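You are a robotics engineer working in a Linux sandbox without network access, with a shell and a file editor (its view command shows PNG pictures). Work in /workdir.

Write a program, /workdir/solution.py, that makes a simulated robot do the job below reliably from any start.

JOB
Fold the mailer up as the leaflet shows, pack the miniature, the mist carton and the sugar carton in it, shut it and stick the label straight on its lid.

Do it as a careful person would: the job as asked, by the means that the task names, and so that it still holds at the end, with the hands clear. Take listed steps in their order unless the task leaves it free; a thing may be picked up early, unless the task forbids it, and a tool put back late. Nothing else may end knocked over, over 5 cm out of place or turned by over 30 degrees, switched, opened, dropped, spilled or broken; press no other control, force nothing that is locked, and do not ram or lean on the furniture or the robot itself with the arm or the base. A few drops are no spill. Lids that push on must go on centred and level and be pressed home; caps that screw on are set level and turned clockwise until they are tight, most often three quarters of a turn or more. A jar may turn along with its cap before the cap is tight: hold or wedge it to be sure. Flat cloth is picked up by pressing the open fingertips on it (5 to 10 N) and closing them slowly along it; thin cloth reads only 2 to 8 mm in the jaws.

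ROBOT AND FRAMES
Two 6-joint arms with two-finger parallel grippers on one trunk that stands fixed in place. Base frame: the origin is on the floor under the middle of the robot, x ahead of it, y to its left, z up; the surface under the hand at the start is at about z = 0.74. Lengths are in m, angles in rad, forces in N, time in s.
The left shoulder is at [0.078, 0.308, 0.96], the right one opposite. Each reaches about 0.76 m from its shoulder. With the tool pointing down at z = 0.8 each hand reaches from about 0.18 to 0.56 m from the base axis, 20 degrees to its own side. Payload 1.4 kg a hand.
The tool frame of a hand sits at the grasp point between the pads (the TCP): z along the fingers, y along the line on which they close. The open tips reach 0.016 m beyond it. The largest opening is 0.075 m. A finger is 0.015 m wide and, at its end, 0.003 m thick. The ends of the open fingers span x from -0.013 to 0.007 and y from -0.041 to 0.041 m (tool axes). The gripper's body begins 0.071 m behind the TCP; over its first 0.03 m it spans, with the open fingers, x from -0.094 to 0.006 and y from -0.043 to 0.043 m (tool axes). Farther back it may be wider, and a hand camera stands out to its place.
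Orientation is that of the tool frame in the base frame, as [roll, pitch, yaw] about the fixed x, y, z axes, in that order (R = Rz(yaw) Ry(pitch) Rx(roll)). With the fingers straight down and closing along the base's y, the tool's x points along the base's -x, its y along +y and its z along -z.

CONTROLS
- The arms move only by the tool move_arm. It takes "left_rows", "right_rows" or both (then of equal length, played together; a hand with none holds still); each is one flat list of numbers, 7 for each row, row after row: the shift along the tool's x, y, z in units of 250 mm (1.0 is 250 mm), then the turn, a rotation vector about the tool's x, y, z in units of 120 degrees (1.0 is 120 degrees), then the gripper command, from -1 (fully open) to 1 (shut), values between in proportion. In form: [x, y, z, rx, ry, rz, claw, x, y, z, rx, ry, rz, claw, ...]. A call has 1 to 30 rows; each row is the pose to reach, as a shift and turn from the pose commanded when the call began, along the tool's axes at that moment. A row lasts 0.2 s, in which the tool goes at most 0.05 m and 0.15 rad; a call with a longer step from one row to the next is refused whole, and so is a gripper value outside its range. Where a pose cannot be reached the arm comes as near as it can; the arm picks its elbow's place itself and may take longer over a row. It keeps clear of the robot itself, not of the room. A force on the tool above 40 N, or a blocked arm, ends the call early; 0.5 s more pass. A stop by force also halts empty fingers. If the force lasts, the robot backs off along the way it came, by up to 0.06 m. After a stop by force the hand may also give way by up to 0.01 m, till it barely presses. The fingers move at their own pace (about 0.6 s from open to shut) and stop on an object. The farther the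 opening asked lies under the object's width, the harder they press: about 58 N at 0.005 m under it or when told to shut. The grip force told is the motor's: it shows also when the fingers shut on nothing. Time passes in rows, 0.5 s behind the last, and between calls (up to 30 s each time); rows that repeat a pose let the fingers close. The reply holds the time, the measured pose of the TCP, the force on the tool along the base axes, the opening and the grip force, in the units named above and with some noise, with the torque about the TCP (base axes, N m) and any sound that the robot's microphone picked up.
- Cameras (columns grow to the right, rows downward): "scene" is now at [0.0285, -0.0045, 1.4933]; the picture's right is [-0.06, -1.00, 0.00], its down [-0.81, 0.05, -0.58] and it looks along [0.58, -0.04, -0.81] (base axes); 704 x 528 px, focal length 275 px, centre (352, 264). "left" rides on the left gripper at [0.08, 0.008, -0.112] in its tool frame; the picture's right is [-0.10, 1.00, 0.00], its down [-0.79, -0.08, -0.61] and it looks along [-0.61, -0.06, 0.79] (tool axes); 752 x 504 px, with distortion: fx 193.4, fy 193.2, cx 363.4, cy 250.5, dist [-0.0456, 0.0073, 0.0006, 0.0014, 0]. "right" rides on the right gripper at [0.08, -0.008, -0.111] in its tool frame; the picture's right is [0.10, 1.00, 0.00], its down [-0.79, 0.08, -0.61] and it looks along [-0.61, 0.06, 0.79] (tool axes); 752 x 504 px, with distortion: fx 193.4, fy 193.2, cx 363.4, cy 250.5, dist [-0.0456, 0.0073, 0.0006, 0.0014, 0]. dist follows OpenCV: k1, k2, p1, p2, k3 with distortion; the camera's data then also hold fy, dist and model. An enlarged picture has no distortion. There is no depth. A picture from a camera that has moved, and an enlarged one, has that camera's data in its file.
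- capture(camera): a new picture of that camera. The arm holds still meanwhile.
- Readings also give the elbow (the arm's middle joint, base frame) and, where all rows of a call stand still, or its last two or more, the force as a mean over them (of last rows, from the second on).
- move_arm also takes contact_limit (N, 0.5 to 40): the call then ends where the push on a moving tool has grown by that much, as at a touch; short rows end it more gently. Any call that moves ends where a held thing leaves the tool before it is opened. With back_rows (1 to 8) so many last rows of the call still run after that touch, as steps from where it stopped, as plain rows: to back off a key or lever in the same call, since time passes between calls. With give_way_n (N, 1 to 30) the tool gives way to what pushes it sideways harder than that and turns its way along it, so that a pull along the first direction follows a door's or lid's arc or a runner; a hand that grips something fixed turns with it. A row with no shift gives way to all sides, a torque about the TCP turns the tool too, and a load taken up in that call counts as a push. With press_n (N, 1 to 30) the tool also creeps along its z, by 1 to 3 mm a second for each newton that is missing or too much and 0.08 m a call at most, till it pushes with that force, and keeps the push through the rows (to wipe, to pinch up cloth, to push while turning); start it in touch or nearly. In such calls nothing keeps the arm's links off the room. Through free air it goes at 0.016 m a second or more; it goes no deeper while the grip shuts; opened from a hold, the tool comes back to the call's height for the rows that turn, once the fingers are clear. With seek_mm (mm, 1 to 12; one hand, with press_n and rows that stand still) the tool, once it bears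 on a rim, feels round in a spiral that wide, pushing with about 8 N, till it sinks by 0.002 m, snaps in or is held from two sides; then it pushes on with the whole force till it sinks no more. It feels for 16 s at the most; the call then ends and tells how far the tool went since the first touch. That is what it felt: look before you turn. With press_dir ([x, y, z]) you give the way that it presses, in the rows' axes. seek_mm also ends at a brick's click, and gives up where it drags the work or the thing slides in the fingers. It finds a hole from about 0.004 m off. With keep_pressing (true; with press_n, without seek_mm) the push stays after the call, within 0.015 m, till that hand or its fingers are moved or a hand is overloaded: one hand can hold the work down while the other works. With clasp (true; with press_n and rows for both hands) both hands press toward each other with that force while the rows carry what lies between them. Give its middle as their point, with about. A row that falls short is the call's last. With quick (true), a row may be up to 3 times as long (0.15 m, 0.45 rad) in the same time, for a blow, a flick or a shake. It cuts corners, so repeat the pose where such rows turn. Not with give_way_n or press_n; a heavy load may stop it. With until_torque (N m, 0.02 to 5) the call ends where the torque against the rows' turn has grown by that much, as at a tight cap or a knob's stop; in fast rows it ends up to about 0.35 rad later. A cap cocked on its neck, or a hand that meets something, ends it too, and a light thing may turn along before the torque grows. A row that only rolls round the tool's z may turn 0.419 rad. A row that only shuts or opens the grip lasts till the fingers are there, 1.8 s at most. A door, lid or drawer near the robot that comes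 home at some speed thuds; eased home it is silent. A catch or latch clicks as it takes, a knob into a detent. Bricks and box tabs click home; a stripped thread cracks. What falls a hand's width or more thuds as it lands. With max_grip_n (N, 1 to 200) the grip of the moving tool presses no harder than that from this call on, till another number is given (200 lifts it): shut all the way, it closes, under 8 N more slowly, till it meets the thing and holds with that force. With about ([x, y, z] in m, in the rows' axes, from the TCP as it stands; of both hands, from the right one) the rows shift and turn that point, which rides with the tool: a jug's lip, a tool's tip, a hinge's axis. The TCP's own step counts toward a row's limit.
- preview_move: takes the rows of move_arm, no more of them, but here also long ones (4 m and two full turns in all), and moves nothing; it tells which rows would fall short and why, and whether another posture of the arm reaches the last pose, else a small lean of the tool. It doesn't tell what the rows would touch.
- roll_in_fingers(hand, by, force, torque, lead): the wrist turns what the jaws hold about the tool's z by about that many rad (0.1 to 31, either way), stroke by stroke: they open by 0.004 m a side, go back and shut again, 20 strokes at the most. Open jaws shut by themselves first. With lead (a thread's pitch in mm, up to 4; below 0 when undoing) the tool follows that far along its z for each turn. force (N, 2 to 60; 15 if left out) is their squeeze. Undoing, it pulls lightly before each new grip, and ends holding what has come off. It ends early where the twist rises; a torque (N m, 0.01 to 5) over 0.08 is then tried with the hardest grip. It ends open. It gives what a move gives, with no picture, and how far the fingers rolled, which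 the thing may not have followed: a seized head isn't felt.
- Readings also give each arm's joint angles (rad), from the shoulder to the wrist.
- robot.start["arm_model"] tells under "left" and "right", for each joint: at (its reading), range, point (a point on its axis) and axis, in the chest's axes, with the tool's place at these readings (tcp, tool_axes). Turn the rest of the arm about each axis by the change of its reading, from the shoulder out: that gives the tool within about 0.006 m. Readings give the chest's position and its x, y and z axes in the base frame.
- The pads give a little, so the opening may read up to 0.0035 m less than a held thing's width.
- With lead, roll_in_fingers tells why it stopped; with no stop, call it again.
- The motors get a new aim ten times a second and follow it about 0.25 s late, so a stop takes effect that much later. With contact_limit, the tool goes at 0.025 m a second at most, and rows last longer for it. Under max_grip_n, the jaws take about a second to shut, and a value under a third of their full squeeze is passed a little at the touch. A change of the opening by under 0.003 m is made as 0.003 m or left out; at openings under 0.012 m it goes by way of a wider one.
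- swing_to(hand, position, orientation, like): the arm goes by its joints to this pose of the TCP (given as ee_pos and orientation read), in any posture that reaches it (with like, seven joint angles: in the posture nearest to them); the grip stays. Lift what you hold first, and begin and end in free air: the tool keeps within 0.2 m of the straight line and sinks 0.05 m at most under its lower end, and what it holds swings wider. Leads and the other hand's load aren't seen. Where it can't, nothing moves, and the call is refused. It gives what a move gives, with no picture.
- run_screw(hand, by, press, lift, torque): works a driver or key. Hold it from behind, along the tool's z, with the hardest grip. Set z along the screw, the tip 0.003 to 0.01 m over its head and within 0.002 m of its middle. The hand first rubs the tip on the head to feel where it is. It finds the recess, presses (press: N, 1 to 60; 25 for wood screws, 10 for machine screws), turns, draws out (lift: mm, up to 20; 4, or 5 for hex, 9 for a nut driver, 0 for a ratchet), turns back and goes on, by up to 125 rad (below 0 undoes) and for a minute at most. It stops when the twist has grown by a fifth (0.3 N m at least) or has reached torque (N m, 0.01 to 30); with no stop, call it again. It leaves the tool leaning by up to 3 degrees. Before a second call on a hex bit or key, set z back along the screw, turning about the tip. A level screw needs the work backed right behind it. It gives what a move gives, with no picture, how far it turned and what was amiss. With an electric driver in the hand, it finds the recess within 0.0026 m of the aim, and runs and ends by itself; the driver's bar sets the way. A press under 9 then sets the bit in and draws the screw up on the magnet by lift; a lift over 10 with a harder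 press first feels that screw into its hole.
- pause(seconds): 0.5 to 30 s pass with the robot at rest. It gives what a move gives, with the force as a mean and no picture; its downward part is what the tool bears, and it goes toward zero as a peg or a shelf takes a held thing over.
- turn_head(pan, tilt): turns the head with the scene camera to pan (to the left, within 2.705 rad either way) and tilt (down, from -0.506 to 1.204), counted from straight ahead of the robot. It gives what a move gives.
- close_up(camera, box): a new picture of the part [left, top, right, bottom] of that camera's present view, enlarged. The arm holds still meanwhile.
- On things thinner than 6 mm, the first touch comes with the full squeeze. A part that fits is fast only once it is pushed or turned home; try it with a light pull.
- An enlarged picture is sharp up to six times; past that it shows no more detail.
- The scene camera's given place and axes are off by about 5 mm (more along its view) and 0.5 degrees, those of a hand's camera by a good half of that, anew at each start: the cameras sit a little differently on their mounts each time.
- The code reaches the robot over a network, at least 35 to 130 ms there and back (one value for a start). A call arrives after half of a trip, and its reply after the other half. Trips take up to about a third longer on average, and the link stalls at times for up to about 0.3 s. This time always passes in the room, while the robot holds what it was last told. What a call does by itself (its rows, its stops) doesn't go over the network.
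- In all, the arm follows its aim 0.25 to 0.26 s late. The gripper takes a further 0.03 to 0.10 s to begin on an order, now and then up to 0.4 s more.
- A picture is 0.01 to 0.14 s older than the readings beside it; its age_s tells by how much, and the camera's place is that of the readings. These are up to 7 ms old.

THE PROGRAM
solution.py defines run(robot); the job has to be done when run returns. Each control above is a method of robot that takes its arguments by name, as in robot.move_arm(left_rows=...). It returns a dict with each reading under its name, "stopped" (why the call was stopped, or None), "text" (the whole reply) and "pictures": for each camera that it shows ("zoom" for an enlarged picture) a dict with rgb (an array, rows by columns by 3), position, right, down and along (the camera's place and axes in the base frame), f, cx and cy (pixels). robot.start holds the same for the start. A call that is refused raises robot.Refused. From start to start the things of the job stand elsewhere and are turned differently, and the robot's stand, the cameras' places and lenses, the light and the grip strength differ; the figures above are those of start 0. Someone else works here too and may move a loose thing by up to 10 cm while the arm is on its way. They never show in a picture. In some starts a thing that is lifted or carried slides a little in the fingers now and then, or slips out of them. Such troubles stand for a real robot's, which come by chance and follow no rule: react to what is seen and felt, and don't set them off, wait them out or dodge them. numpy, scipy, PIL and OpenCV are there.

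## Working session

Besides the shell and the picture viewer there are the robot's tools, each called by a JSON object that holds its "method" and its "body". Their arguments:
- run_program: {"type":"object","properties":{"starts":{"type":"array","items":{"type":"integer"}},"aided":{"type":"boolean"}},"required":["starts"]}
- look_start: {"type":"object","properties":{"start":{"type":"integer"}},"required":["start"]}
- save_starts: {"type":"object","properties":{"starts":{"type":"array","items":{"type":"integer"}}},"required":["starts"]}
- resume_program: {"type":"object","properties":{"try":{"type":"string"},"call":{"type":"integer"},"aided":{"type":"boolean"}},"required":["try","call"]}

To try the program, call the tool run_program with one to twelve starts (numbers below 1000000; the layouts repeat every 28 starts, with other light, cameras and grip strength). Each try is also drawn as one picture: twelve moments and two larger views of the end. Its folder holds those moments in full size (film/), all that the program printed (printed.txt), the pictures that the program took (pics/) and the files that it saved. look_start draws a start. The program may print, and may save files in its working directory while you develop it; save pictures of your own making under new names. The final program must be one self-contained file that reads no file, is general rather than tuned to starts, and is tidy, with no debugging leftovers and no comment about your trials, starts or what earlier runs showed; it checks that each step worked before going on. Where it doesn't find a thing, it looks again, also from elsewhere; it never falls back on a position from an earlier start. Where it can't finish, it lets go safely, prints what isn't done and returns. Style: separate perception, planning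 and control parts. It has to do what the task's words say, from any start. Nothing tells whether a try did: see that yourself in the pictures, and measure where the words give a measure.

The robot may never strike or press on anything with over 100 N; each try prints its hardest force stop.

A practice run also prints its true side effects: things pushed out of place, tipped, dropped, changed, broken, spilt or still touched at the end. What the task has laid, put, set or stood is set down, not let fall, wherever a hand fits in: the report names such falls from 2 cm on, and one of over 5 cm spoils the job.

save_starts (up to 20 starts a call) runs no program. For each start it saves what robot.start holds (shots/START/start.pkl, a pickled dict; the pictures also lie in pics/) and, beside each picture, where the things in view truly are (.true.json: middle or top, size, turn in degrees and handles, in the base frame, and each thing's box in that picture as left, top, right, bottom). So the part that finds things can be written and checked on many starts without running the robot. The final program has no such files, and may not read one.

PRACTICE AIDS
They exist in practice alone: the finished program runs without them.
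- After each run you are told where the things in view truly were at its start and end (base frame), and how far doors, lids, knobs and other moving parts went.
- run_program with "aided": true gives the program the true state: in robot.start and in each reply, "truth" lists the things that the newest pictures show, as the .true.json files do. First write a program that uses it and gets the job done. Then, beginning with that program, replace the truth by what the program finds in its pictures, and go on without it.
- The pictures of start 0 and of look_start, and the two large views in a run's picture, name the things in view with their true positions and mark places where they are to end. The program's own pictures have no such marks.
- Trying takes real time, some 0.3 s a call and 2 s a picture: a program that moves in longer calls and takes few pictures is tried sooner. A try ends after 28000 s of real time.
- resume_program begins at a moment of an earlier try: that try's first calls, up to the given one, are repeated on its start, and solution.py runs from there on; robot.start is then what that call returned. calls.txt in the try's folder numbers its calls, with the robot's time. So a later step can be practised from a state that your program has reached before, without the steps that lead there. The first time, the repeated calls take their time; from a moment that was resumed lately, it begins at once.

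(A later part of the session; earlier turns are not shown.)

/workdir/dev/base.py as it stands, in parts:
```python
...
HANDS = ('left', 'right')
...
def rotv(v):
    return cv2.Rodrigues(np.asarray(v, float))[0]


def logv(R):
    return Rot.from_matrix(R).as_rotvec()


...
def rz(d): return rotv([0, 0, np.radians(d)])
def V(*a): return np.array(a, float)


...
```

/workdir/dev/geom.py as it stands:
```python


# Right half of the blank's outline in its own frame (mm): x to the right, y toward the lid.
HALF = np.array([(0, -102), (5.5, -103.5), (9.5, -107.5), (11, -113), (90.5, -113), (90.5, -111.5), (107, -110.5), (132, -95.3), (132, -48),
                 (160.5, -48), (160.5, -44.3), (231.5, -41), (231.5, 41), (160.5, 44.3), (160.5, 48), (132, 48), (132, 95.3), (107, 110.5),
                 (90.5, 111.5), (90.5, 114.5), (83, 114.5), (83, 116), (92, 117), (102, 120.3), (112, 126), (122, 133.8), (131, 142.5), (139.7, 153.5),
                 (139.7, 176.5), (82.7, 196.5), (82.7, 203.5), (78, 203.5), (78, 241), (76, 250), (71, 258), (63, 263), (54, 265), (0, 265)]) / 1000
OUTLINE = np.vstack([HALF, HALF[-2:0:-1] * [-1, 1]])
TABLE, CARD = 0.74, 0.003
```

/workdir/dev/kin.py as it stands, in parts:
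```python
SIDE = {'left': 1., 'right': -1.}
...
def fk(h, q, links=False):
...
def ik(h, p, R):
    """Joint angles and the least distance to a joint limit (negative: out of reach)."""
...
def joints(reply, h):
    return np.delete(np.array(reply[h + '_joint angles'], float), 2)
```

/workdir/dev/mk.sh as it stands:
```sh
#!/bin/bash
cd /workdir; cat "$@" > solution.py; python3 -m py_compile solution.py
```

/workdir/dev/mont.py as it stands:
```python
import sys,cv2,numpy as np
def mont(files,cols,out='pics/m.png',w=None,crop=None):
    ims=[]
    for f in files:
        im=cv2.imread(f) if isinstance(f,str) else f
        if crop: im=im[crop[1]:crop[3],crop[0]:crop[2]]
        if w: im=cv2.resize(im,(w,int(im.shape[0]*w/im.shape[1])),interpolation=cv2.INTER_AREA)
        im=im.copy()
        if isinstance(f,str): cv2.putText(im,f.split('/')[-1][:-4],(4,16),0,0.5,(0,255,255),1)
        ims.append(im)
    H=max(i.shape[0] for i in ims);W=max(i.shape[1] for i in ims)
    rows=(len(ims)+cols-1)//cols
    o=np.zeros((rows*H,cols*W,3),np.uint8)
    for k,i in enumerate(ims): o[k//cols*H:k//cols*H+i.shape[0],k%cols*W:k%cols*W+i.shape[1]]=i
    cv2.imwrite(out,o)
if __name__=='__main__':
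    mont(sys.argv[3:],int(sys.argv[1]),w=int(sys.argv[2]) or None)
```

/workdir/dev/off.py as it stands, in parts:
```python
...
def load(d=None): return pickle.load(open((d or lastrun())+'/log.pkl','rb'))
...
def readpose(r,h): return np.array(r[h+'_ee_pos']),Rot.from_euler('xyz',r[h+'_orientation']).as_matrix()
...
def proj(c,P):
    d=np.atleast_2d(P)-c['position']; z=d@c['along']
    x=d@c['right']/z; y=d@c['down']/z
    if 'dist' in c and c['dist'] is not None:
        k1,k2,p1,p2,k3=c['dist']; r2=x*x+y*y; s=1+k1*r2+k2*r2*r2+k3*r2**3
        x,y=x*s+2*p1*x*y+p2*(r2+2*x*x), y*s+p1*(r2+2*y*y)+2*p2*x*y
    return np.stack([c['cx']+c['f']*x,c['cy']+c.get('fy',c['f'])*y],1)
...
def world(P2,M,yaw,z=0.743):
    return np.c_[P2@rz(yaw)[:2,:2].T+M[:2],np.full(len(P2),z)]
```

View /workdir/pics/m.png

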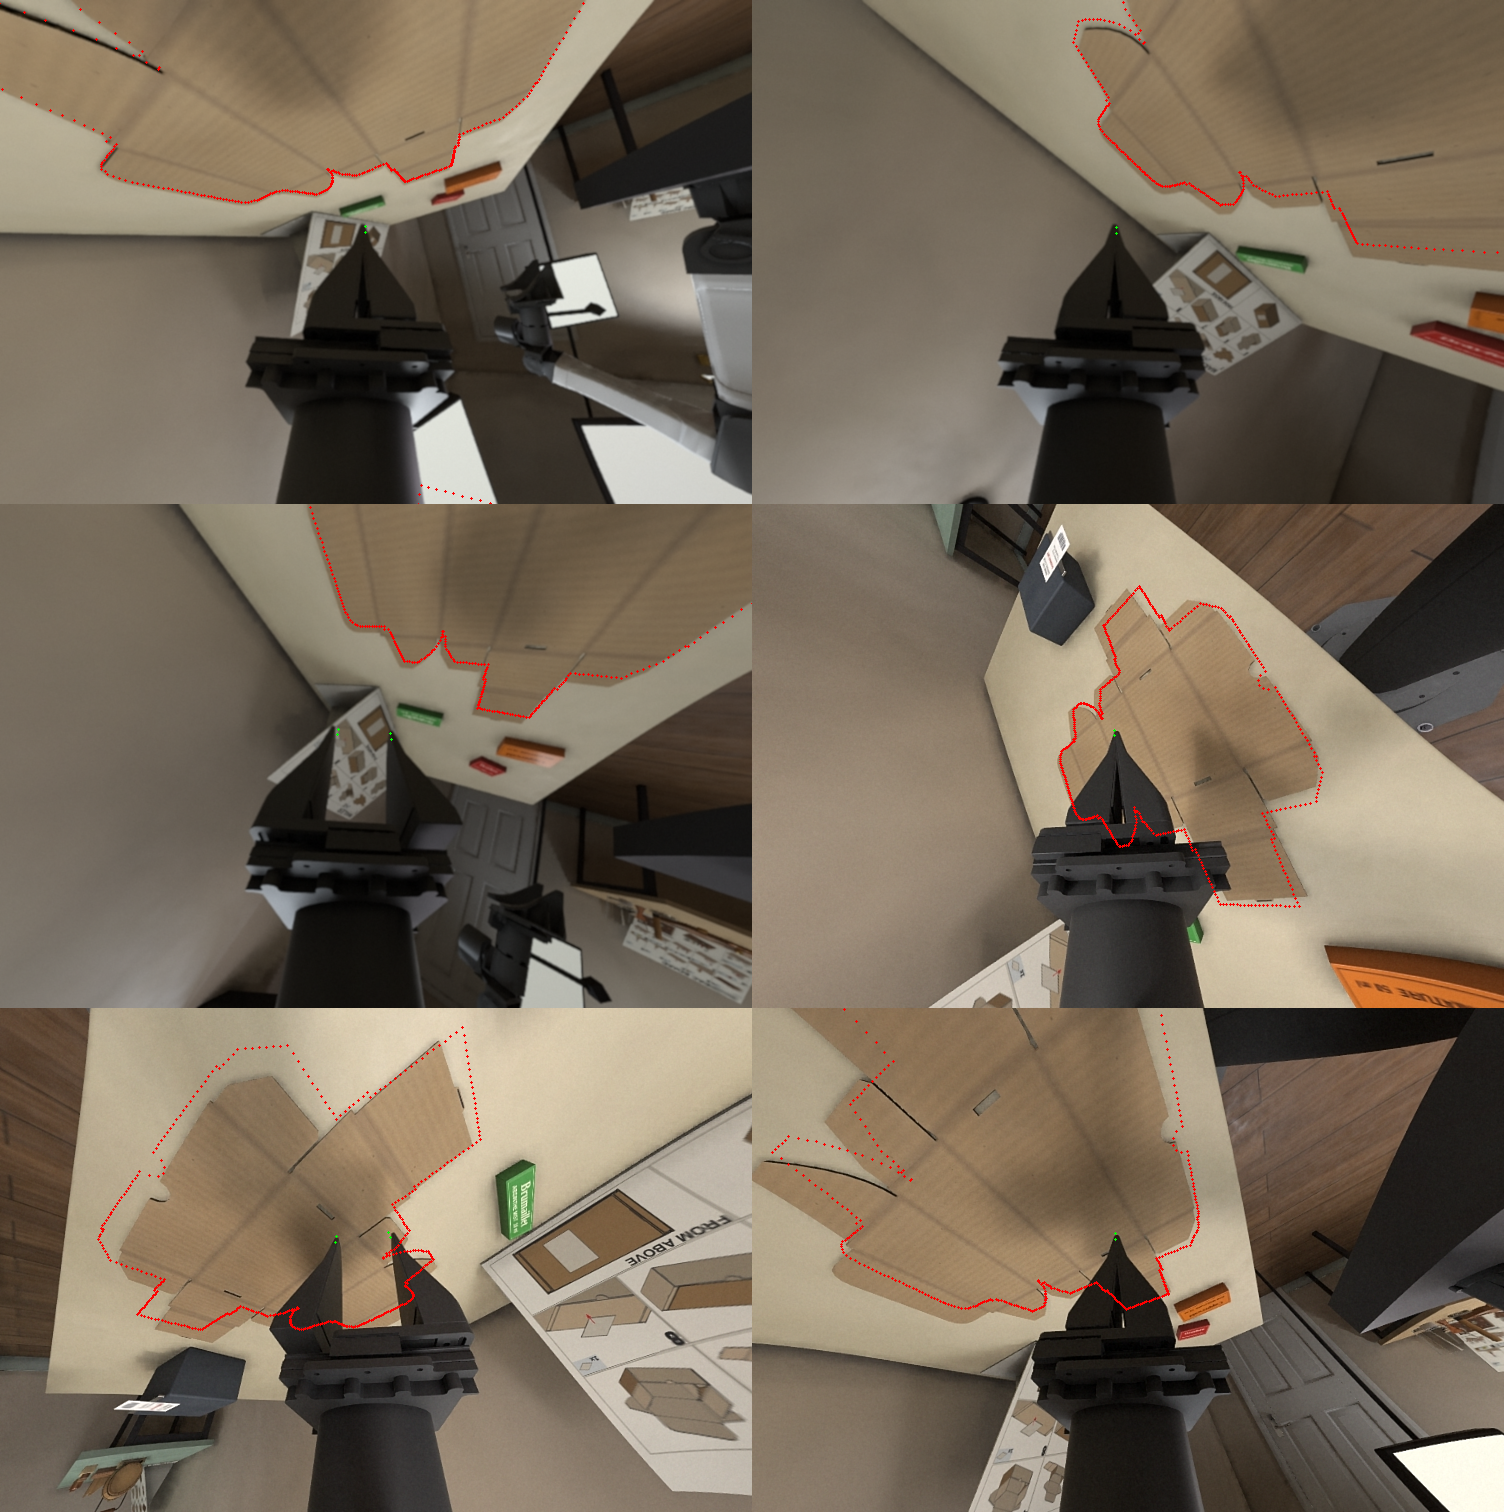

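```bash
cd /workdir; cat >> dev/off.py <<'EOF'
from scipy.optimize import least_squares
from scipy.ndimage import map_coordinates, gaussian_filter
def chroma(c):
    a=cv2.GaussianBlur(c['rgb'].astype(np.float32),(0,0),0.8)+4
    return np.log(a[...,0]/a[...,1])+0.3*np.log(a[...,1]/a[...,2]), a.mean(2)
def samples(step=0.004):
    P=[];N=[]
    for a,b in zip(OUTLINE,np.roll(OUTLINE,-1,0)):
        l=np.linalg.norm(b-a); t=(b-a)/l
        if l<0.006: continue
        n=max(1,int(l/step))
        for k in range(n): P.append(a+(b-a)*(k+.5)/n); N.append([t[1],-t[0]])
    return np.array(P),np.array(N)
def moved(c,x):
    R=rotv(x[3:6]); d=dict(c); d['position']=c['position']+x[:3]
    for k in ('right','down','along'): d[k]=R@c[k]
    return d
def fitcam(c,M,yaw,ranges=(30,20,12,8,5,3,3),x=None):
    F,I=chroma(c); P2,N2=samples()
    P=world(P2,M,yaw); N=np.c_[N2@rz(yaw)[:2,:2].T,np.zeros(len(P))]
    facing=np.sum((c['position']-P)*N,1)>0
    P[facing,2]=0.7415
    x=np.zeros(6) if x is None else x
    H,W=F.shape
    for r in ranges:
        cc=moved(c,x); u=proj(cc,P); t=proj(cc,P+1e-4*np.cross([0,0,1],N))-u; t/=np.linalg.norm(t,axis=1)[:,None]
        n=np.c_[t[:,1],-t[:,0]]; n*=np.sign(np.sum(n*(proj(cc,P+1e-4*N)-u),1))[:,None]
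        d=P-cc['position']; ok=(d@cc['along']>0.35*np.linalg.norm(d,axis=1))&(u[:,0]>5)&(u[:,0]<W-5)&(u[:,1]>5)&(u[:,1]<H-5)
        s=np.arange(-r-3,r+3.1,0.5); Q=u[:,None]+s[None,:,None]*n[:,None]
        f=map_coordinates(F,[Q[...,1],Q[...,0]],order=1,mode='nearest'); b=map_coordinates(I,[Q[...,1],Q[...,0]],order=1,mode='nearest')
        gr=(f[:,:-8]+f[:,1:-7]+f[:,2:-6]-f[:,6:-2]-f[:,7:-1]-f[:,8:])/3; gr[(b[:,:-8]<60)|(b[:,8:]<70)]=0
        k=gr.argmax(1); off=s[4:-4][k]; ok&=gr.max(1)>0.06
        T=u+off[:,None]*n
        res=lambda x: np.sum((proj(moved(c,x),P[ok])-T[ok])*n[ok],1)
        x=least_squares(lambda x: np.r_[res(x),x[:3]/0.03,x[3:]/0.2],x,loss='cauchy',f_scale=max(0.7,r/5)).x
    e=res(x)
    return x,np.sum(np.abs(e)<1),ok.sum()
CAMPOS={'left':V(0.08,0.008,-0.112),'right':V(0.08,-0.008,-0.111)}
EOF
cat > /tmp/t.py <<'EOF'
exec(open('dev/off.py').read())
L=load('runs/004_start5')
M=V(0.425,-0.045);yaw=-96
D=[]
for l in [l for l in L if l['tag']=='cal']:
    h=l['cam']; c=l['pic']
    best=None
    for x0 in (np.zeros(6),V(0,0,0,0.06,0,0),V(0,0,0,-0.06,0,0),V(0,0,0,0,0.06,0),V(0,0,0,0,-0.06,0)):
        x,n,m=fitcam(c,M,yaw,x=x0)
        if best is None or n>best[1]: best=(x,n,m)
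        if n>0.8*m and n>120: break
    x,n,m=best
    p,R=readpose(l['read'],h); dR=rotv(x[3:])
    pt=c['position']+x[:3]+dR@(p-c['position'])
    print(h[0],n,m,'dp',np.round((pt-p)*1000,1),'dr',np.round(np.degrees(x[3:]),1),'tool',np.round(np.degrees(R.T@x[3:]),1),'q',np.round(joints(l['read'],h),2))
    D.append(dict(h=h,n=n,m=m,q=joints(l['read'],h),p=p,R=R,pt=pt,Rt=dR@R,cmd=l['cmd'][h],F=l['read'][h+'_contact_force']))
pickle.dump(D,open('/tmp/D.pkl','wb'))
EOF
python3 /tmp/t.py
```

```text
r 231 237 dp [-0.4 -1.5 -1.8] dr [-0.4  0.4  0.7] tool [-0.5  0.7 -0.3] q [ 0.34  0.55  1.81  0.13  0.93 -0.29]
r 190 190 dp [ 1.2 -5.9 -3.3] dr [-1.2  0.6  0.9] tool [ 0.8  0.4 -1.3] q [0.45 0.56 1.52 0.42 1.72 0.93]
r 179 194 dp [ 4.1 -6.5 -6. ] dr [-1.6  0.2  0.5] tool [ 1.4  0.1 -1. ] q [0.6  0.5  1.6  0.32 1.41 1.06]
r 195 200 dp [ 2.4 -2.5 -4.9] dr [-2.   1.1  0.4] tool [ 0.2  1.3 -1.9] q [ 0.65  0.49  1.75  0.13  2.13 -0.1 ]
r 245 246 dp [-0.3 -0.5 -4.6] dr [-1.4  0.9  0.8] tool [-0.5  1.2 -1.2] q [ 0.47  0.39  2.07 -0.18  1.64 -0.3 ]
r 145 150 dp [ 3.3 -5.1 -6.5] dr [-1.5  0.8  0.9] tool [-1.6  0.9 -0.4] q [ 0.71  0.49  1.93 -0.17  1.18 -0.93]
r 162 165 dp [ 2.2 -5.  -7.9] dr [-1.7  1.   1. ] tool [-1.8  0.5 -1. ] q [ 0.82  0.6   1.51  0.35  1.58 -1.13]
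r 195 202 dp [ 0.8 -0.  -5.4] dr [-1.4  1.   1.2] tool [-1.2  1.2 -1.3] q [ 0.53  0.58  1.26  0.6   1.52 -0.65]
r 195 200 dp [ 5.2 -1.9 -6.7] dr [-2.7  0.8  0.6] tool [-0.   1.  -2.7] q [ 0.94  0.61  1.59  0.22  2.42 -0.31]
r 349 368 dp [ 3.8 -6.3 -6.8] dr [-2.5  0.7  0.9] tool [ 1.4 -0.6 -2.3] q [0.92 0.53 1.57 0.6  2.11 1.62]
r 160 168 dp [ 1.  -1.4 -8.1] dr [-2.   1.   1.1] tool [-1.6  0.9 -1.7] q [ 0.78  0.78  1.18  0.42  1.77 -0.96]
r 235 246 dp [ 0.8 -3.2 -5.8] dr [-1.8  0.5  0.9] tool [ 1.1  0.3 -1.7] q [ 0.52  0.12  2.24 -0.13  1.67  1.22]
r 187 193 dp [-0.5 -0.1 -1. ] dr [-0.7  0.5  0.6] tool [ 0.   1.  -0.4] q [ 0.25  0.69  1.27  0.51  1.09 -0.02]
r 187 192 dp [ 4.6 -3.6 -7.2] dr [-2.2  1.2  0.9] tool [-0.8  1.3 -2.2] q [ 0.9   0.91  1.14  0.56  2.13 -0.49]
r 254 262 dp [ 2.1 -1.8 -5.6] dr [-1.8  0.8  1.1] tool [-0.6  1.1 -1.9] q [ 0.7   0.4   2.26 -0.35  1.91 -0.29]
r 133 136 dp [-0.7  0.5 -0.6] dr [-0.6 -0.   0.2] tool [ 0.5  0.3 -0.4] q [0.09 0.5  1.6  0.16 0.74 0.48]
r 127 131 dp [ 3.8 -3.1 -8.1] dr [-2.3  0.6  0.9] tool [-1.4  1.5 -1.6] q [ 0.83  0.45  1.82 -0.16  1.66 -0.65]
r 162 167 dp [-0.9 -5.1 -4.2] dr [-1.9  0.8  1.3] tool [ 0.4  0.  -2.4] q [0.63 0.6  1.44 0.43 2.2  1.42]
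r 216 227 dp [-0.5 -2.8 -2.5] dr [-1.2  0.6  0.7] tool [ 1.  -0.3 -1.1] q [0.32 0.7  1.21 0.76 1.56 1.34]
r 195 210 dp [ 4.5 -4.7 -7.1] dr [-2.4  0.4  0.5] tool [ 1.  1. -2.] q [ 0.82  0.51  1.79 -0.07  1.96  0.42]
r 224 232 dp [ 0.3  0.1 -6.7] dr [-1.6  0.9  0.9] tool [-1.1  0.8 -1.5] q [ 0.51  0.08  2.34 -0.41  1.75 -0.65]
r 209 214 dp [ 0.9 -1.7 -3.8] dr [-1.  -0.2  0.4] tool [ 0.8 -0.4 -0.7] q [0.31 0.85 1.07 0.61 0.99 1.23]
l 289 300 dp [ 0.6  7.3 -4.4] dr [ 0.5  0.  -3.5] tool [-2.2  1.6  2.3] q [0.42 0.56 1.84 0.17 0.88 1.54]
l 321 335 dp [  3.6  16.1 -10.1] dr [ 3.8  2.6 -4. ] tool [-0.4  3.2  5.2] q [0.98 0.71 1.53 0.54 1.95 0.57]
l 289 296 dp [-2.8  7.7 -7. ] dr [ 1.4  1.5 -4.4] tool [-3.1  0.9  3.7] q [0.65 0.82 1.19 0.78 1.35 1.71]
l 277 285 dp [0.4 4.7 0.8] dr [-1.   1.4 -3.6] tool [-0.5  2.6  3. ] q [0.43 0.59 1.57 1.   1.17 0.75]
l 254 266 dp [ 0.7 11.2 -4.3] dr [ 1.2  3.2 -3.8] tool [1.5 2.6 4.2] q [0.64 0.84 1.26 0.87 1.76 0.02]
l 291 295 dp [ 0.5  5.8 -1.8] dr [-0.8  0.8 -3.3] tool [2.3 1.1 2.5] q [ 0.46  0.92  0.91  1.19  1.   -0.5 ]
l 213 213 dp [  4.5  12.6 -12.1] dr [ 2.1  0.1 -3.9] tool [3.1 1.1 3. ] q [ 0.76  0.48  1.94 -0.04  1.2  -0.72]
l 257 266 dp [-3.7  5.7 -8.2] dr [ 2.3  2.6 -4.4] tool [-2.9  1.3  4.7] q [0.65 0.87 0.97 0.97 1.7  1.57]
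l 176 184 dp [  1.9  13.1 -11.1] dr [ 2.1 -0.  -3.6] tool [-1.   3.   2.7] q [0.69 0.86 1.41 0.13 1.08 0.73]
l 243 254 dp [-0.9  6.3 -2.8] dr [ 0.6  3.5 -3.4] tool [-2.9  0.6  4. ] q [0.71 1.01 0.93 1.35 1.68 1.84]
l 222 227 dp [-2.5  6.8 -3.7] dr [ 0.8  2.7 -4. ] tool [-3.   0.8  3.8] q [0.56 1.06 0.87 1.1  1.54 1.71]
l 325 339 dp [-1.8  7.  -9.8] dr [ 2.2  1.2 -4.4] tool [0.5 3.2 3.9] q [0.55 0.34 1.88 0.27 1.41 0.36]
l 245 251 dp [ 1.3 10.5 -5.2] dr [-0.   0.2 -3.2] tool [1.6 1.8 2.1] q [ 0.53  0.97  0.99  0.77  0.86 -0.11]
l 285 288 dp [ 3.3  8.9 -2.6] dr [-0.8  1.6 -2.9] tool [2.5 0.1 2.3] q [ 0.61  0.67  1.43  1.05  1.12 -0.87]
l 213 219 dp [ -0.3   9.8 -12.1] dr [ 3.   2.1 -4.4] tool [-2.5  2.1  4.7] q [0.65 0.62 1.78 0.1  1.73 1.42]
l 240 255 dp [-1.4  5.6 -8.6] dr [ 1.9  0.1 -3.9] tool [-1.7  2.7  3. ] q [ 0.44  0.58  1.93 -0.18  1.07  1.1 ]
l 309 315 dp [-0.4  3.   0.3] dr [-0.7  0.2 -3.4] tool [-1.   2.4  2.3] q [0.25 0.47 1.91 0.48 0.85 1.06]
l 213 214 dp [  4.3  11.3 -12.6] dr [ 3.   0.6 -4.1] tool [3.1 0.7 4. ] q [ 0.7   0.55  1.84 -0.08  1.51 -0.76]
l 236 242 dp [ -1.4   9.9 -11.2] dr [ 2.  -0.2 -4. ] tool [-0.3  3.1  3.2] q [0.68 0.72 1.39 0.31 1.1  0.56]
l 325 335 dp [ 2.1 13.  -9.5] dr [ 3.3  2.7 -4. ] tool [0.6 3.  4.9] q [0.85 0.44 1.78 0.51 1.91 0.3 ]
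l 194 196 dp [ 2.3  8.9 -3.4] dr [-0.7  0.5 -3.1] tool [2.3 0.8 2.1] q [ 0.6   1.07  0.95  0.95  0.82 -0.61]
l 312 324 dp [-6.7 -0.2 -0.1] dr [-1.3  1.5 -4.1] tool [-1.1  2.9  3.4] q [0.37 1.2  0.6  1.37 1.14 0.94]
```

```bash
cd /workdir; cat > /tmp/t.py <<'EOF'
exec(open('dev/off.py').read())
D=pickle.load(open('/tmp/D.pkl','rb'))
def frames(h,q):
    p,R,(sh,el,wr,w)=fk(h,q,True); s=SIDE[h]
    A=rotv([0,0,-s*q[0]]); B=A@rotv([0,q[1]+q[2]+q[3],0])
    ax=[V(0,0,-s),A[:,1],A[:,1],A[:,1],-s*B[:,0],-s*R[:,2]]
    pts=[V(0.06,0.3*s,0.92),sh,el,wr,w,w]
    return p,R,ax,pts
def tau(h,q):
    p,R,ax,pts=frames(h,q)
    ms=[((pts[1]+pts[2])/2,1.47,1),((pts[2]+pts[3])/2,0.98,2),((pts[3]+pts[4])/2,0.46,3),(pts[4],0.35,4),(pts[4]+R@V(0.005,0,0.07),0.7,5)]
    return np.array([sum(np.cross(c-pts[j],V(0,0,-9.81*m))@ax[j] for c,m,k in ms if k>=j) for j in range(6)])
for h in HANDS:
    d=[e for e in D if e['h']==h]
    T=[tau(h,e['q']) for e in d]
    Q=[ik(h,e['p'],e['R'])[0] for e in d]; Qc=[ik(h,*e['cmd'])[0] for e in d]
    for name,use in (('off+cam',[0]),('+sag',[0,1]),('+base',[0,2]),('+sag+base',[0,1,2]),('+sag+base+lash',[0,1,2,3])):
        def res(x,pr=True):
            o=[]
            for e,t,q in zip(d,T,Q):
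                p,R=fk(h,q+x[:6]+(1 in use)*x[12:18]*t+(3 in use)*x[24:30]*np.tanh(t/0.05))
                p=p+R@x[6:9]; R=R@rotv(x[9:12])
                if 2 in use: B=rotv(x[21:24]); o0=V(0.06,0.3*SIDE[h],0.92); p=o0+B@(p-o0)+x[18:21]; R=B@R
                o+=list((p-e['pt'])*1000)+list(np.degrees(logv(R@e['Rt'].T))*3)
            return np.r_[o,x*3] if pr else np.array(o).reshape(-1,6)
        x=least_squares(res,np.zeros(30)).x; r=res(x,False)
        print(h,name,'rms',np.round(np.sqrt((r**2).mean(0))/[1,1,1,3,3,3],2),'\n   off',np.round(np.degrees(x[:6]),2),'cam',np.round(x[6:9]*1000,1),np.round(np.degrees(x[9:12]),2),'sag',np.round(np.degrees(x[12:18]),2),'base',np.round(x[18:21]*1000,1),np.round(np.degrees(x[21:24]),2),'lash',np.round(np.degrees(x[24:]),2))
EOF
python3 /tmp/t.py
```

```text
left off+cam rms [2.17 3.09 1.36 0.39 0.45 0.41] 
   off [-1.31  1.7  -1.9   3.03 -1.69 -2.59] cam [ 2.5 -0.1  0.2] [-0.02  0.21  2.59] sag [0. 0. 0. 0. 0. 0.] base [0. 0. 0.] [0. 0. 0.] lash [0. 0. 0. 0. 0. 0.]
left +sag rms [1.43 2.7  1.   0.61 0.29 0.42] 
   off [-1.27  2.55 -2.85  2.9  -1.46 -2.58] cam [2.7 0.3 0.3] [-0.01  0.16  2.58] sag [ 0.   -0.07  0.12  0.86 -1.8   0.16] base [0. 0. 0.] [0. 0. 0.] lash [0. 0. 0. 0. 0. 0.]
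left +base rms [1.6  1.64 0.55 0.18 0.19 0.22] 
   off [ 0.01  1.47  0.25  2.54 -2.08 -1.94] cam [ 2.2  0.6 -0.2] [-0.08 -0.11  1.94] sag [ 0.  0. -0.  0.  0.  0.] base [14.   4.  -3.5] [-0.23 -1.58 -0.01] lash [0. 0. 0. 0. 0. 0.]
left +sag+base rms [1.51 1.62 0.53 0.15 0.15 0.2 ] 
   off [ 0.01  1.34 -0.01  2.75 -2.1  -1.92] cam [2.2 0.6 1.2] [-0.08 -0.17  1.92] sag [ 0.    0.05  0.03  0.5   1.11 10.52] base [14.7  3.9 -4.8] [-0.72 -2.05 -0.01] lash [0. 0. 0. 0. 0. 0.]
left +sag+base+lash rms [1.51 1.62 0.53 0.15 0.16 0.2 ] 
   off [ 0.01  0.7  -0.01  2.74 -2.1  -1.91] cam [2.2 0.6 1.2] [-0.08 -0.17  1.91] sag [-0.    0.05  0.03  0.48  1.11  0.02] base [14.7  4.  -4.7] [-0.74 -2.07 -0.01] lash [-0.    0.7  -0.01  0.01  0.    0.62]
right off+cam rms [1.68 1.83 1.48 0.23 0.25 0.24] 
   off [-0.49  0.44 -0.58  1.66 -0.21 -0.81] cam [-1.3  1.7  2.8] [-0.25 -0.28 -0.82] sag [0. 0. 0. 0. 0. 0.] base [0. 0. 0.] [0. 0. 0.] lash [0. 0. 0. 0. 0. 0.]
right +sag rms [1.6  1.8  1.45 0.26 0.24 0.24] 
   off [-0.49  0.24 -0.5   1.01 -0.27 -0.81] cam [-1.2  1.5  3. ] [-0.17 -0.33 -0.82] sag [ 0.    0.02 -0.03  0.9   0.    3.31] base [0. 0. 0.] [0. 0. 0.] lash [0. 0. 0. 0. 0. 0.]
right +base rms [1.06 1.13 0.67 0.17 0.15 0.26] 
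   off [-0.33 -0.41  0.91  1.28 -0.89 -0.54] cam [-2.   0.6 -0.4] [-0.3  -0.28 -0.54] sag [-0.  0. -0. -0.  0.  0.] base [ 5.7  4.2 -2.8] [-0.75 -0.7  -0.33] lash [0. 0. 0. 0. 0. 0.]
right +sag+base rms [1.02 1.   0.5  0.15 0.18 0.24] 
   off [-0.32 -1.66  1.38  1.66 -0.86 -0.54] cam [-2.1  0.6 -0.7] [-0.28 -0.29 -0.55] sag [-0.    0.09 -0.06  0.22  0.52  8.15] base [ 7.8  5.3 -6.9] [-0.52 -0.99 -0.32] lash [0. 0. 0. 0. 0. 0.]
right +sag+base+lash rms [0.98 1.   0.5  0.15 0.18 0.24] 
   off [-0.32 -0.84  0.7   0.81 -0.85 -0.55] cam [-2.   0.6 -0.6] [-0.27 -0.28 -0.55] sag [ 0.    0.09 -0.06  0.25 -0.55 -0.19] base [ 7.8  5.3 -6.8] [-0.52 -0.99 -0.32] lash [-0.   -0.84  0.7   0.81  0.21  0.46]
```

```bash
cd /workdir; cat > /tmp/t2.py <<'EOF'
src=open('/tmp/t.py').read()
exec(src[:src.index('for h in HANDS')])
for h in HANDS:
    d=[e for e in D if e['h']==h]
    T=[tau(h,e['q']) for e in d]
    Q=np.array([ik(h,e['p'],e['R'])[0] for e in d])
    dirs=np.vstack([np.zeros(6),np.tanh(np.diff(Q,axis=0)/0.02)])
    for name,use in (('shift',[0,2]),('shift+dir',[0,2,3]),('shift+dir+sag',[0,1,2,3]),('shift+rot+dir',[0,2,3,4]),('shift+dir+gain',[0,2,3,5]),('dir+gain',[0,3,5]),('all',[0,1,2,3,4,5])):
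        def res(x,pr=True):
            o=[]
            for e,t,q,dd in list(zip(d,T,Q,dirs))[1:]:
                p,R=fk(h,q+x[:6]+(1 in use)*x[12:18]*t+(3 in use)*x[24:30]*dd+(5 in use)*x[30:36]*(q-Q.mean(0)))
                p=p+R@x[6:9]; R=R@rotv(x[9:12])
                if 2 in use: B=rotv(x[21:24]*(4 in use)); o0=V(0.06,0.3*SIDE[h],0.92); p=o0+B@(p-o0)+x[18:21]; R=B@R
                o+=list((p-e['pt'])*1000)+list(np.degrees(logv(R@e['Rt'].T))*3)
            return np.r_[o,x*10,x[9:12]*100] if pr else np.array(o).reshape(-1,6)
        x=least_squares(res,np.zeros(36)).x; r=res(x,False)
        print(h,name,'rms',np.round(np.sqrt((r**2).mean(0))/[1,1,1,3,3,3],2),'\n   off',np.round(np.degrees(x[:6]),1),'cam',np.round(x[6:9]*1000,1),np.round(np.degrees(x[9:12]),1),'sag',np.round(np.degrees(x[12:18]),2),'base',np.round(x[18:21]*1000,1),np.round(np.degrees(x[21:24]),1),'dir',np.round(np.degrees(x[24:30]),2),'gain',np.round(x[30:],3))
EOF
python3 /tmp/t2.py | sed 's/0\. 0\. 0\. 0\. 0\. 0\.//g; s/  */ /g'
```

```text
left shift rms [1.76 1.79 0.93 0.19 0.2 0.28] 
 off [-0.1 -0. 0.7 2.3 -1.5 -4.2] cam [ 2.8 -1.2 0.6] [-0.1 -0.1 0. ] sag [ 0. 0. 0. -0. 0. -0.] base [13.6 3.1 -1.2] [0. 0. 0.] dir [] gain []
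left shift+dir rms [1.35 1.39 0.97 0.19 0.2 0.26] 
 off [-0.1 0.1 0.2 2.6 -1.6 -4.2] cam [ 2. -1.6 -0.9] [-0.1 -0.2 0. ] sag [-0. -0. -0. 0. -0. 0.] base [12.4 3.3 -3.2] [ 0. -0. -0.] dir [-0.24 0.03 0.01 -0.04 -0.13 -0.11] gain []
left shift+dir+sag rms [1.26 1.24 0.93 0.2 0.15 0.26] 
 off [-0.2 0.1 -0.9 2.4 -1.5 -4.3] cam [ 2.2 -1.6 -0.3] [-0.1 -0.1 0. ] sag [ 0. 0.02 0.19 0.4 -1. 0.19] base [11.5 3.4 -2.1] [ 0. -0. -0.] dir [-0.22 -0.04 -0.02 0.02 -0.23 -0.11] gain []
left shift+rot+dir rms [1.26 1.19 0.62 0.13 0.16 0.15] 
 off [-0. 1.9 -0. 2.5 -2.2 -3.9] cam [ 1.8 -1.2 -0.9] [-0.1 -0.1 0. ] sag [ 0. 0. 0. -0. 0. 0.] base [13.1 4.4 -3.1] [-0.2 -1.7 0. ] dir [-0.23 -0.04 -0.04 -0.07 -0.22 -0.13] gain []
left shift+dir+gain rms [1.18 1.1 0.98 0.2 0.15 0.28] 
 off [-0.1 0.4 -0.1 2.7 -1.6 -4.3] cam [ 2. -1.6 -1.8] [-0.1 -0.1 0. ] sag [ 0. 0. -0. 0. -0. -0.] base [11.3 3.4 -3.7] [ 0. 0. -0.] dir [-0.18 0.03 0.04 0.03 -0.2 -0.14] gain [-0.013 -0.009 -0.01 -0.01 0.006 0.001]
left dir+gain rms [1.36 1.51 1.07 0.47 0.31 0.44] 
 off [-1.2 2.4 -2.4 3. -1.7 -5.1] cam [ 1.5 -2.2 -3.6] [ 0.1 -0. 0.1] sag [-0. 0. -0. -0. -0. 0.] base [-0. 0. 0.] [ 0. 0. -0.] dir [-0.24 0.05 0.1 0.18 -0.18 -0.09] gain [-0.023 -0.014 -0.004 -0.012 0.01 0.001]
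left all rms [1.08 1.06 0.5 0.12 0.11 0.15] 
 off [-0. 4.1 -1.6 1.8 -2.1 -3.9] cam [ 1.8 -1.2 -0.7] [-0. -0.2 0. ] sag [ 0. -0.19 0.24 0.82 -0.82 -1.93] base [11.3 5.5 1.1] [ 0.1 -1.3 0. ] dir [-0.16 -0.05 -0.02 -0.02 -0.2 -0.15] gain [-0.016 0.018 0.001 0.01 -0.007 0. ]
right shift rms [1.29 1.34 1.6 0.22 0.27 0.24] 
 off [-0.7 -0.5 0.8 1.4 -0.3 -1.7] cam [-1.8 2.1 0.4] [-0.3 -0.3 -0. ] sag [ 0. 0. 0. 0. -0. 0.] base [ 4.3 4.9 -2.3] [0. 0. 0.] dir [] gain []
right shift+dir rms [1. 0.79 1.41 0.24 0.26 0.18] 
 off [-0.7 -0. 0.3 1.3 -0.3 -1.7] cam [-2. 2.3 0.4] [-0.3 -0.4 -0. ] sag [-0. 0. -0. -0. -0. -0.] base [ 2.6 3.7 -1.2] [-0. 0. 0.] dir [-0.2 -0.08 -0.05 -0.02 -0.12 -0.1 ] gain []
right shift+dir+sag rms [0.87 0.71 1.34 0.22 0.24 0.18] 
 off [-0.6 -2.3 1.1 1.5 -0.3 -1.7] cam [-2.2 2. -0.6] [-0.2 -0.4 -0. ] sag [-0. 0.16 -0.18 0.82 -0.52 -0.86] base [ 4.7 4.6 -7.4] [-0. 0. 0.] dir [-0.19 -0.13 -0.01 0.04 -0.14 -0.13] gain []
right shift+rot+dir rms [0.69 0.71 0.54 0.17 0.15 0.2 ] 
 off [-0.3 -0. 0.5 1.4 -0.9 -1.1] cam [-2.3 1.2 -0.5] [-0.3 -0.3 -0. ] sag [ 0. -0. 0. 0. -0. -0.] base [ 4.6 3.2 -2.9] [-0.7 -0.7 -0.3] dir [-0.17 -0.03 -0.05 -0.05 -0.1 -0.12] gain []
right shift+dir+gain rms [0.81 0.69 1.34 0.22 0.24 0.18] 
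 off [-0.6 -0.9 0.3 2.2 -0.3 -1.7] cam [-2.2 1.9 -0.7] [-0.2 -0.4 -0. ] sag [ 0. -0. 0. -0. -0. -0.] base [ 5.1 4.7 -7.2] [-0. 0. -0.] dir [-0.19 -0.14 -0.04 0.03 -0.14 -0.1 ] gain [ 0.001 0.022 0.001 -0.008 0.003 -0. ]
right dir+gain rms [1.07 0.75 1.28 0.26 0.23 0.24] 
 off [-0.5 1. -1. 1.7 -0.2 -1.6] cam [-2.1 2.1 0.2] [-0.3 -0.4 -0. ] sag [ 0. 0. 0. 0. -0. -0.] base [ 0. -0. -0.] [-0. -0. 0.] dir [-0.19 -0.14 -0.03 0.02 -0.13 -0.11] gain [-0.01 0.011 0.008 0.002 0. 0.001]
right all rms [0.66 0.66 0.45 0.14 0.15 0.18] 
 off [-0.3 -0.2 0.2 1.9 -0.8 -1.1] cam [-2.2 1.1 -0.7] [-0.3 -0.3 -0. ] sag [ 0. -0.03 0.09 -0.15 0.98 -0.82] base [ 6.4 4.3 -5.8] [-0.6 -0.8 -0.3] dir [-0.16 -0.07 -0.03 -0.01 -0.09 -0.09] gain [ 0.002 0.014 -0.002 -0.009 0.005 -0.002]
```

```bash
cd /workdir
cat > /tmp/t2.py <<'EOF'
src=open('/tmp/t.py').read()
exec(src[:src.index('for h in HANDS')])
h='left'
d=[e for e in D if e['h']==h]
Q=np.array([ik(h,e['p'],e['R'])[0] for e in d]); Qc=np.array([ik(h,*e['cmd'])[0] for e in d])
for i in range(1,len(d)):
    p0,R0=d[i-1]['cmd']; p1,R1=d[i]['cmd']; s=0.9
    qq=ik(h,p0+s*(p1-p0),R0@rotv(s*logv(R0.T@R1)))[0]
    print(np.round((Qc[i]-qq)*1000).astype(int),np.round((Qc[i]-Q[i])*1000).astype(int),np.round(tau(h,Q[i]),1)[1:5])
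EOF
python3 /tmp/t2.py
```

```text
[ 65  33 -10 -11 115 -79] [  7  13 -10 -11  11  -8] [10.4  5.   0.5 -0.2]
[-23  -5  15 -29 -58 127] [ -6   2  16 -17 -12   5] [11.4  5.3  0.5  0.1]
[ -21  -17   24   34   -1 -100] [ -9 -14   6   6  -9 -12] [ 9.3  4.6 -0.   0.2]
[ 19  10  15 -57  55 -82] [ 4 10  7 -8  7 -6] [11.2  5.   0.2 -0.1]
[-15  43 -89  75 -74 -59] [ -2  17 -20   9  -8  -4] [11.8  5.1  0.1  0.2]
[  32  -13   68 -115   23  -32] [  6 -18   9  -5   6 -10] [8.9 5.  0.9 0.1]
[ -21   89 -184  183  -21  226] [ -6  15 -14   9  -8   8] [11.8  5.4  0.5 -0. ]
[  6  33 -21 -32 -74 -81] [  3  15 -16  -8 -15  -9] [11.6  5.3  0.9  0.2]
[ -10   73 -123  164    7  120] [-6 11 -7  5  1  9] [11.8  4.7 -0.2 -0. ]
[-14  12 -14 -21 -18 -12] [ -8  20 -18  -2  -9  -7] [12.4  5.1  0.1  0. ]
[  -9  -59   63  -46  -50 -137] [ -4 -13   5  -4  -8  -8] [8.1 5.4 0.8 0.1]
[   3   98 -161  107  -48  -58] [ -2  21 -15  10 -17 -12] [12.3  5.4  0.5  0.3]
[ 13 -41  62   3  38 -58] [  3 -19   9   3   9 -12] [ 9.9  4.7 -0.   0.2]
[ 34  34 -44  33 122 231] [ 5  9 -5  0  2  6] [ 9.8  4.9  0.8 -0. ]
[-20   7  -3 -10 -70 -29] [ -6  -1  -1  -3 -12  -8] [9.3 4.7 0.9 0.2]
[-21  -2 -10  74 -17 -15] [ -6 -14  -9  10 -11  -4] [8.3 4.5 0.3 0.3]
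[  27   18   53 -138   24 -210] [ 4 14 -1  1  2 -8] [9.5 5.2 1.  0. ]
[ -1   8   3 -29 -41 143] [-5 13 -8 -4 -9  8] [11.1  5.6  0.9  0.2]
[ 24 -16  42   5  86 -10] [  2 -17  11  -1   5 -10] [ 8.6  5.1  0.5 -0.1]
[ -12  143 -232  177  -89 -119] [ -2  25 -30  19 -11 -10] [12.4  5.   0.2  0.3]
[-23  38 -87  91  28 148] [ -5  19 -16  13   8  11] [12.7  4.9 -0.1  0.2]
```

```bash
cd /workdir; cat > /tmp/t2.py <<'EOF'
src=open('/tmp/t.py').read()
exec(src[:src.index('for h in HANDS')])
L=load('runs/004_start5')
E=[];T=[]
for l in L:
    if l['tag']!='cal' or l['cam']!='left': continue
    h='left'; q=ik(h,*readpose(l['read'],h))[0]; qc=ik(h,*l['cmd'][h])[0]
    p,R,ax,pts=frames(h,q); F=np.array(l['read'][h+'_contact_force']); Mo=np.array(l['read'][h+'_moment'])
    T.append([np.cross(a,p-o)@F+a@Mo for a,o in zip(ax,pts)]); E.append(qc-q)
E=np.array(E);T=np.array(T)
for j in range(6):
    A=np.c_[E[:,j],np.ones(len(E))]; x=np.linalg.lstsq(A,T[:,j],rcond=None)[0]; print(j,x,np.std(A@x-T[:,j]),np.std(T[:,j]))
EOF
python3 /tmp/t2.py
```

```text
0 [-4.4437  0.1912] 0.3118073610741624 0.31261425676948446
1 [15.6325  0.0417] 0.27047412390592795 0.35032406121162823
2 [-42.9782   0.06  ] 0.47813779077835017 0.6940176230371424
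3 [12.2197  0.2289] 0.5195801226807587 0.5323020479538824
4 [ 5.386  -0.0413] 0.09329484466113358 0.10389182690901522
5 [-6.6069 -0.0406] 0.09061550031252581 0.10693448587060213
```

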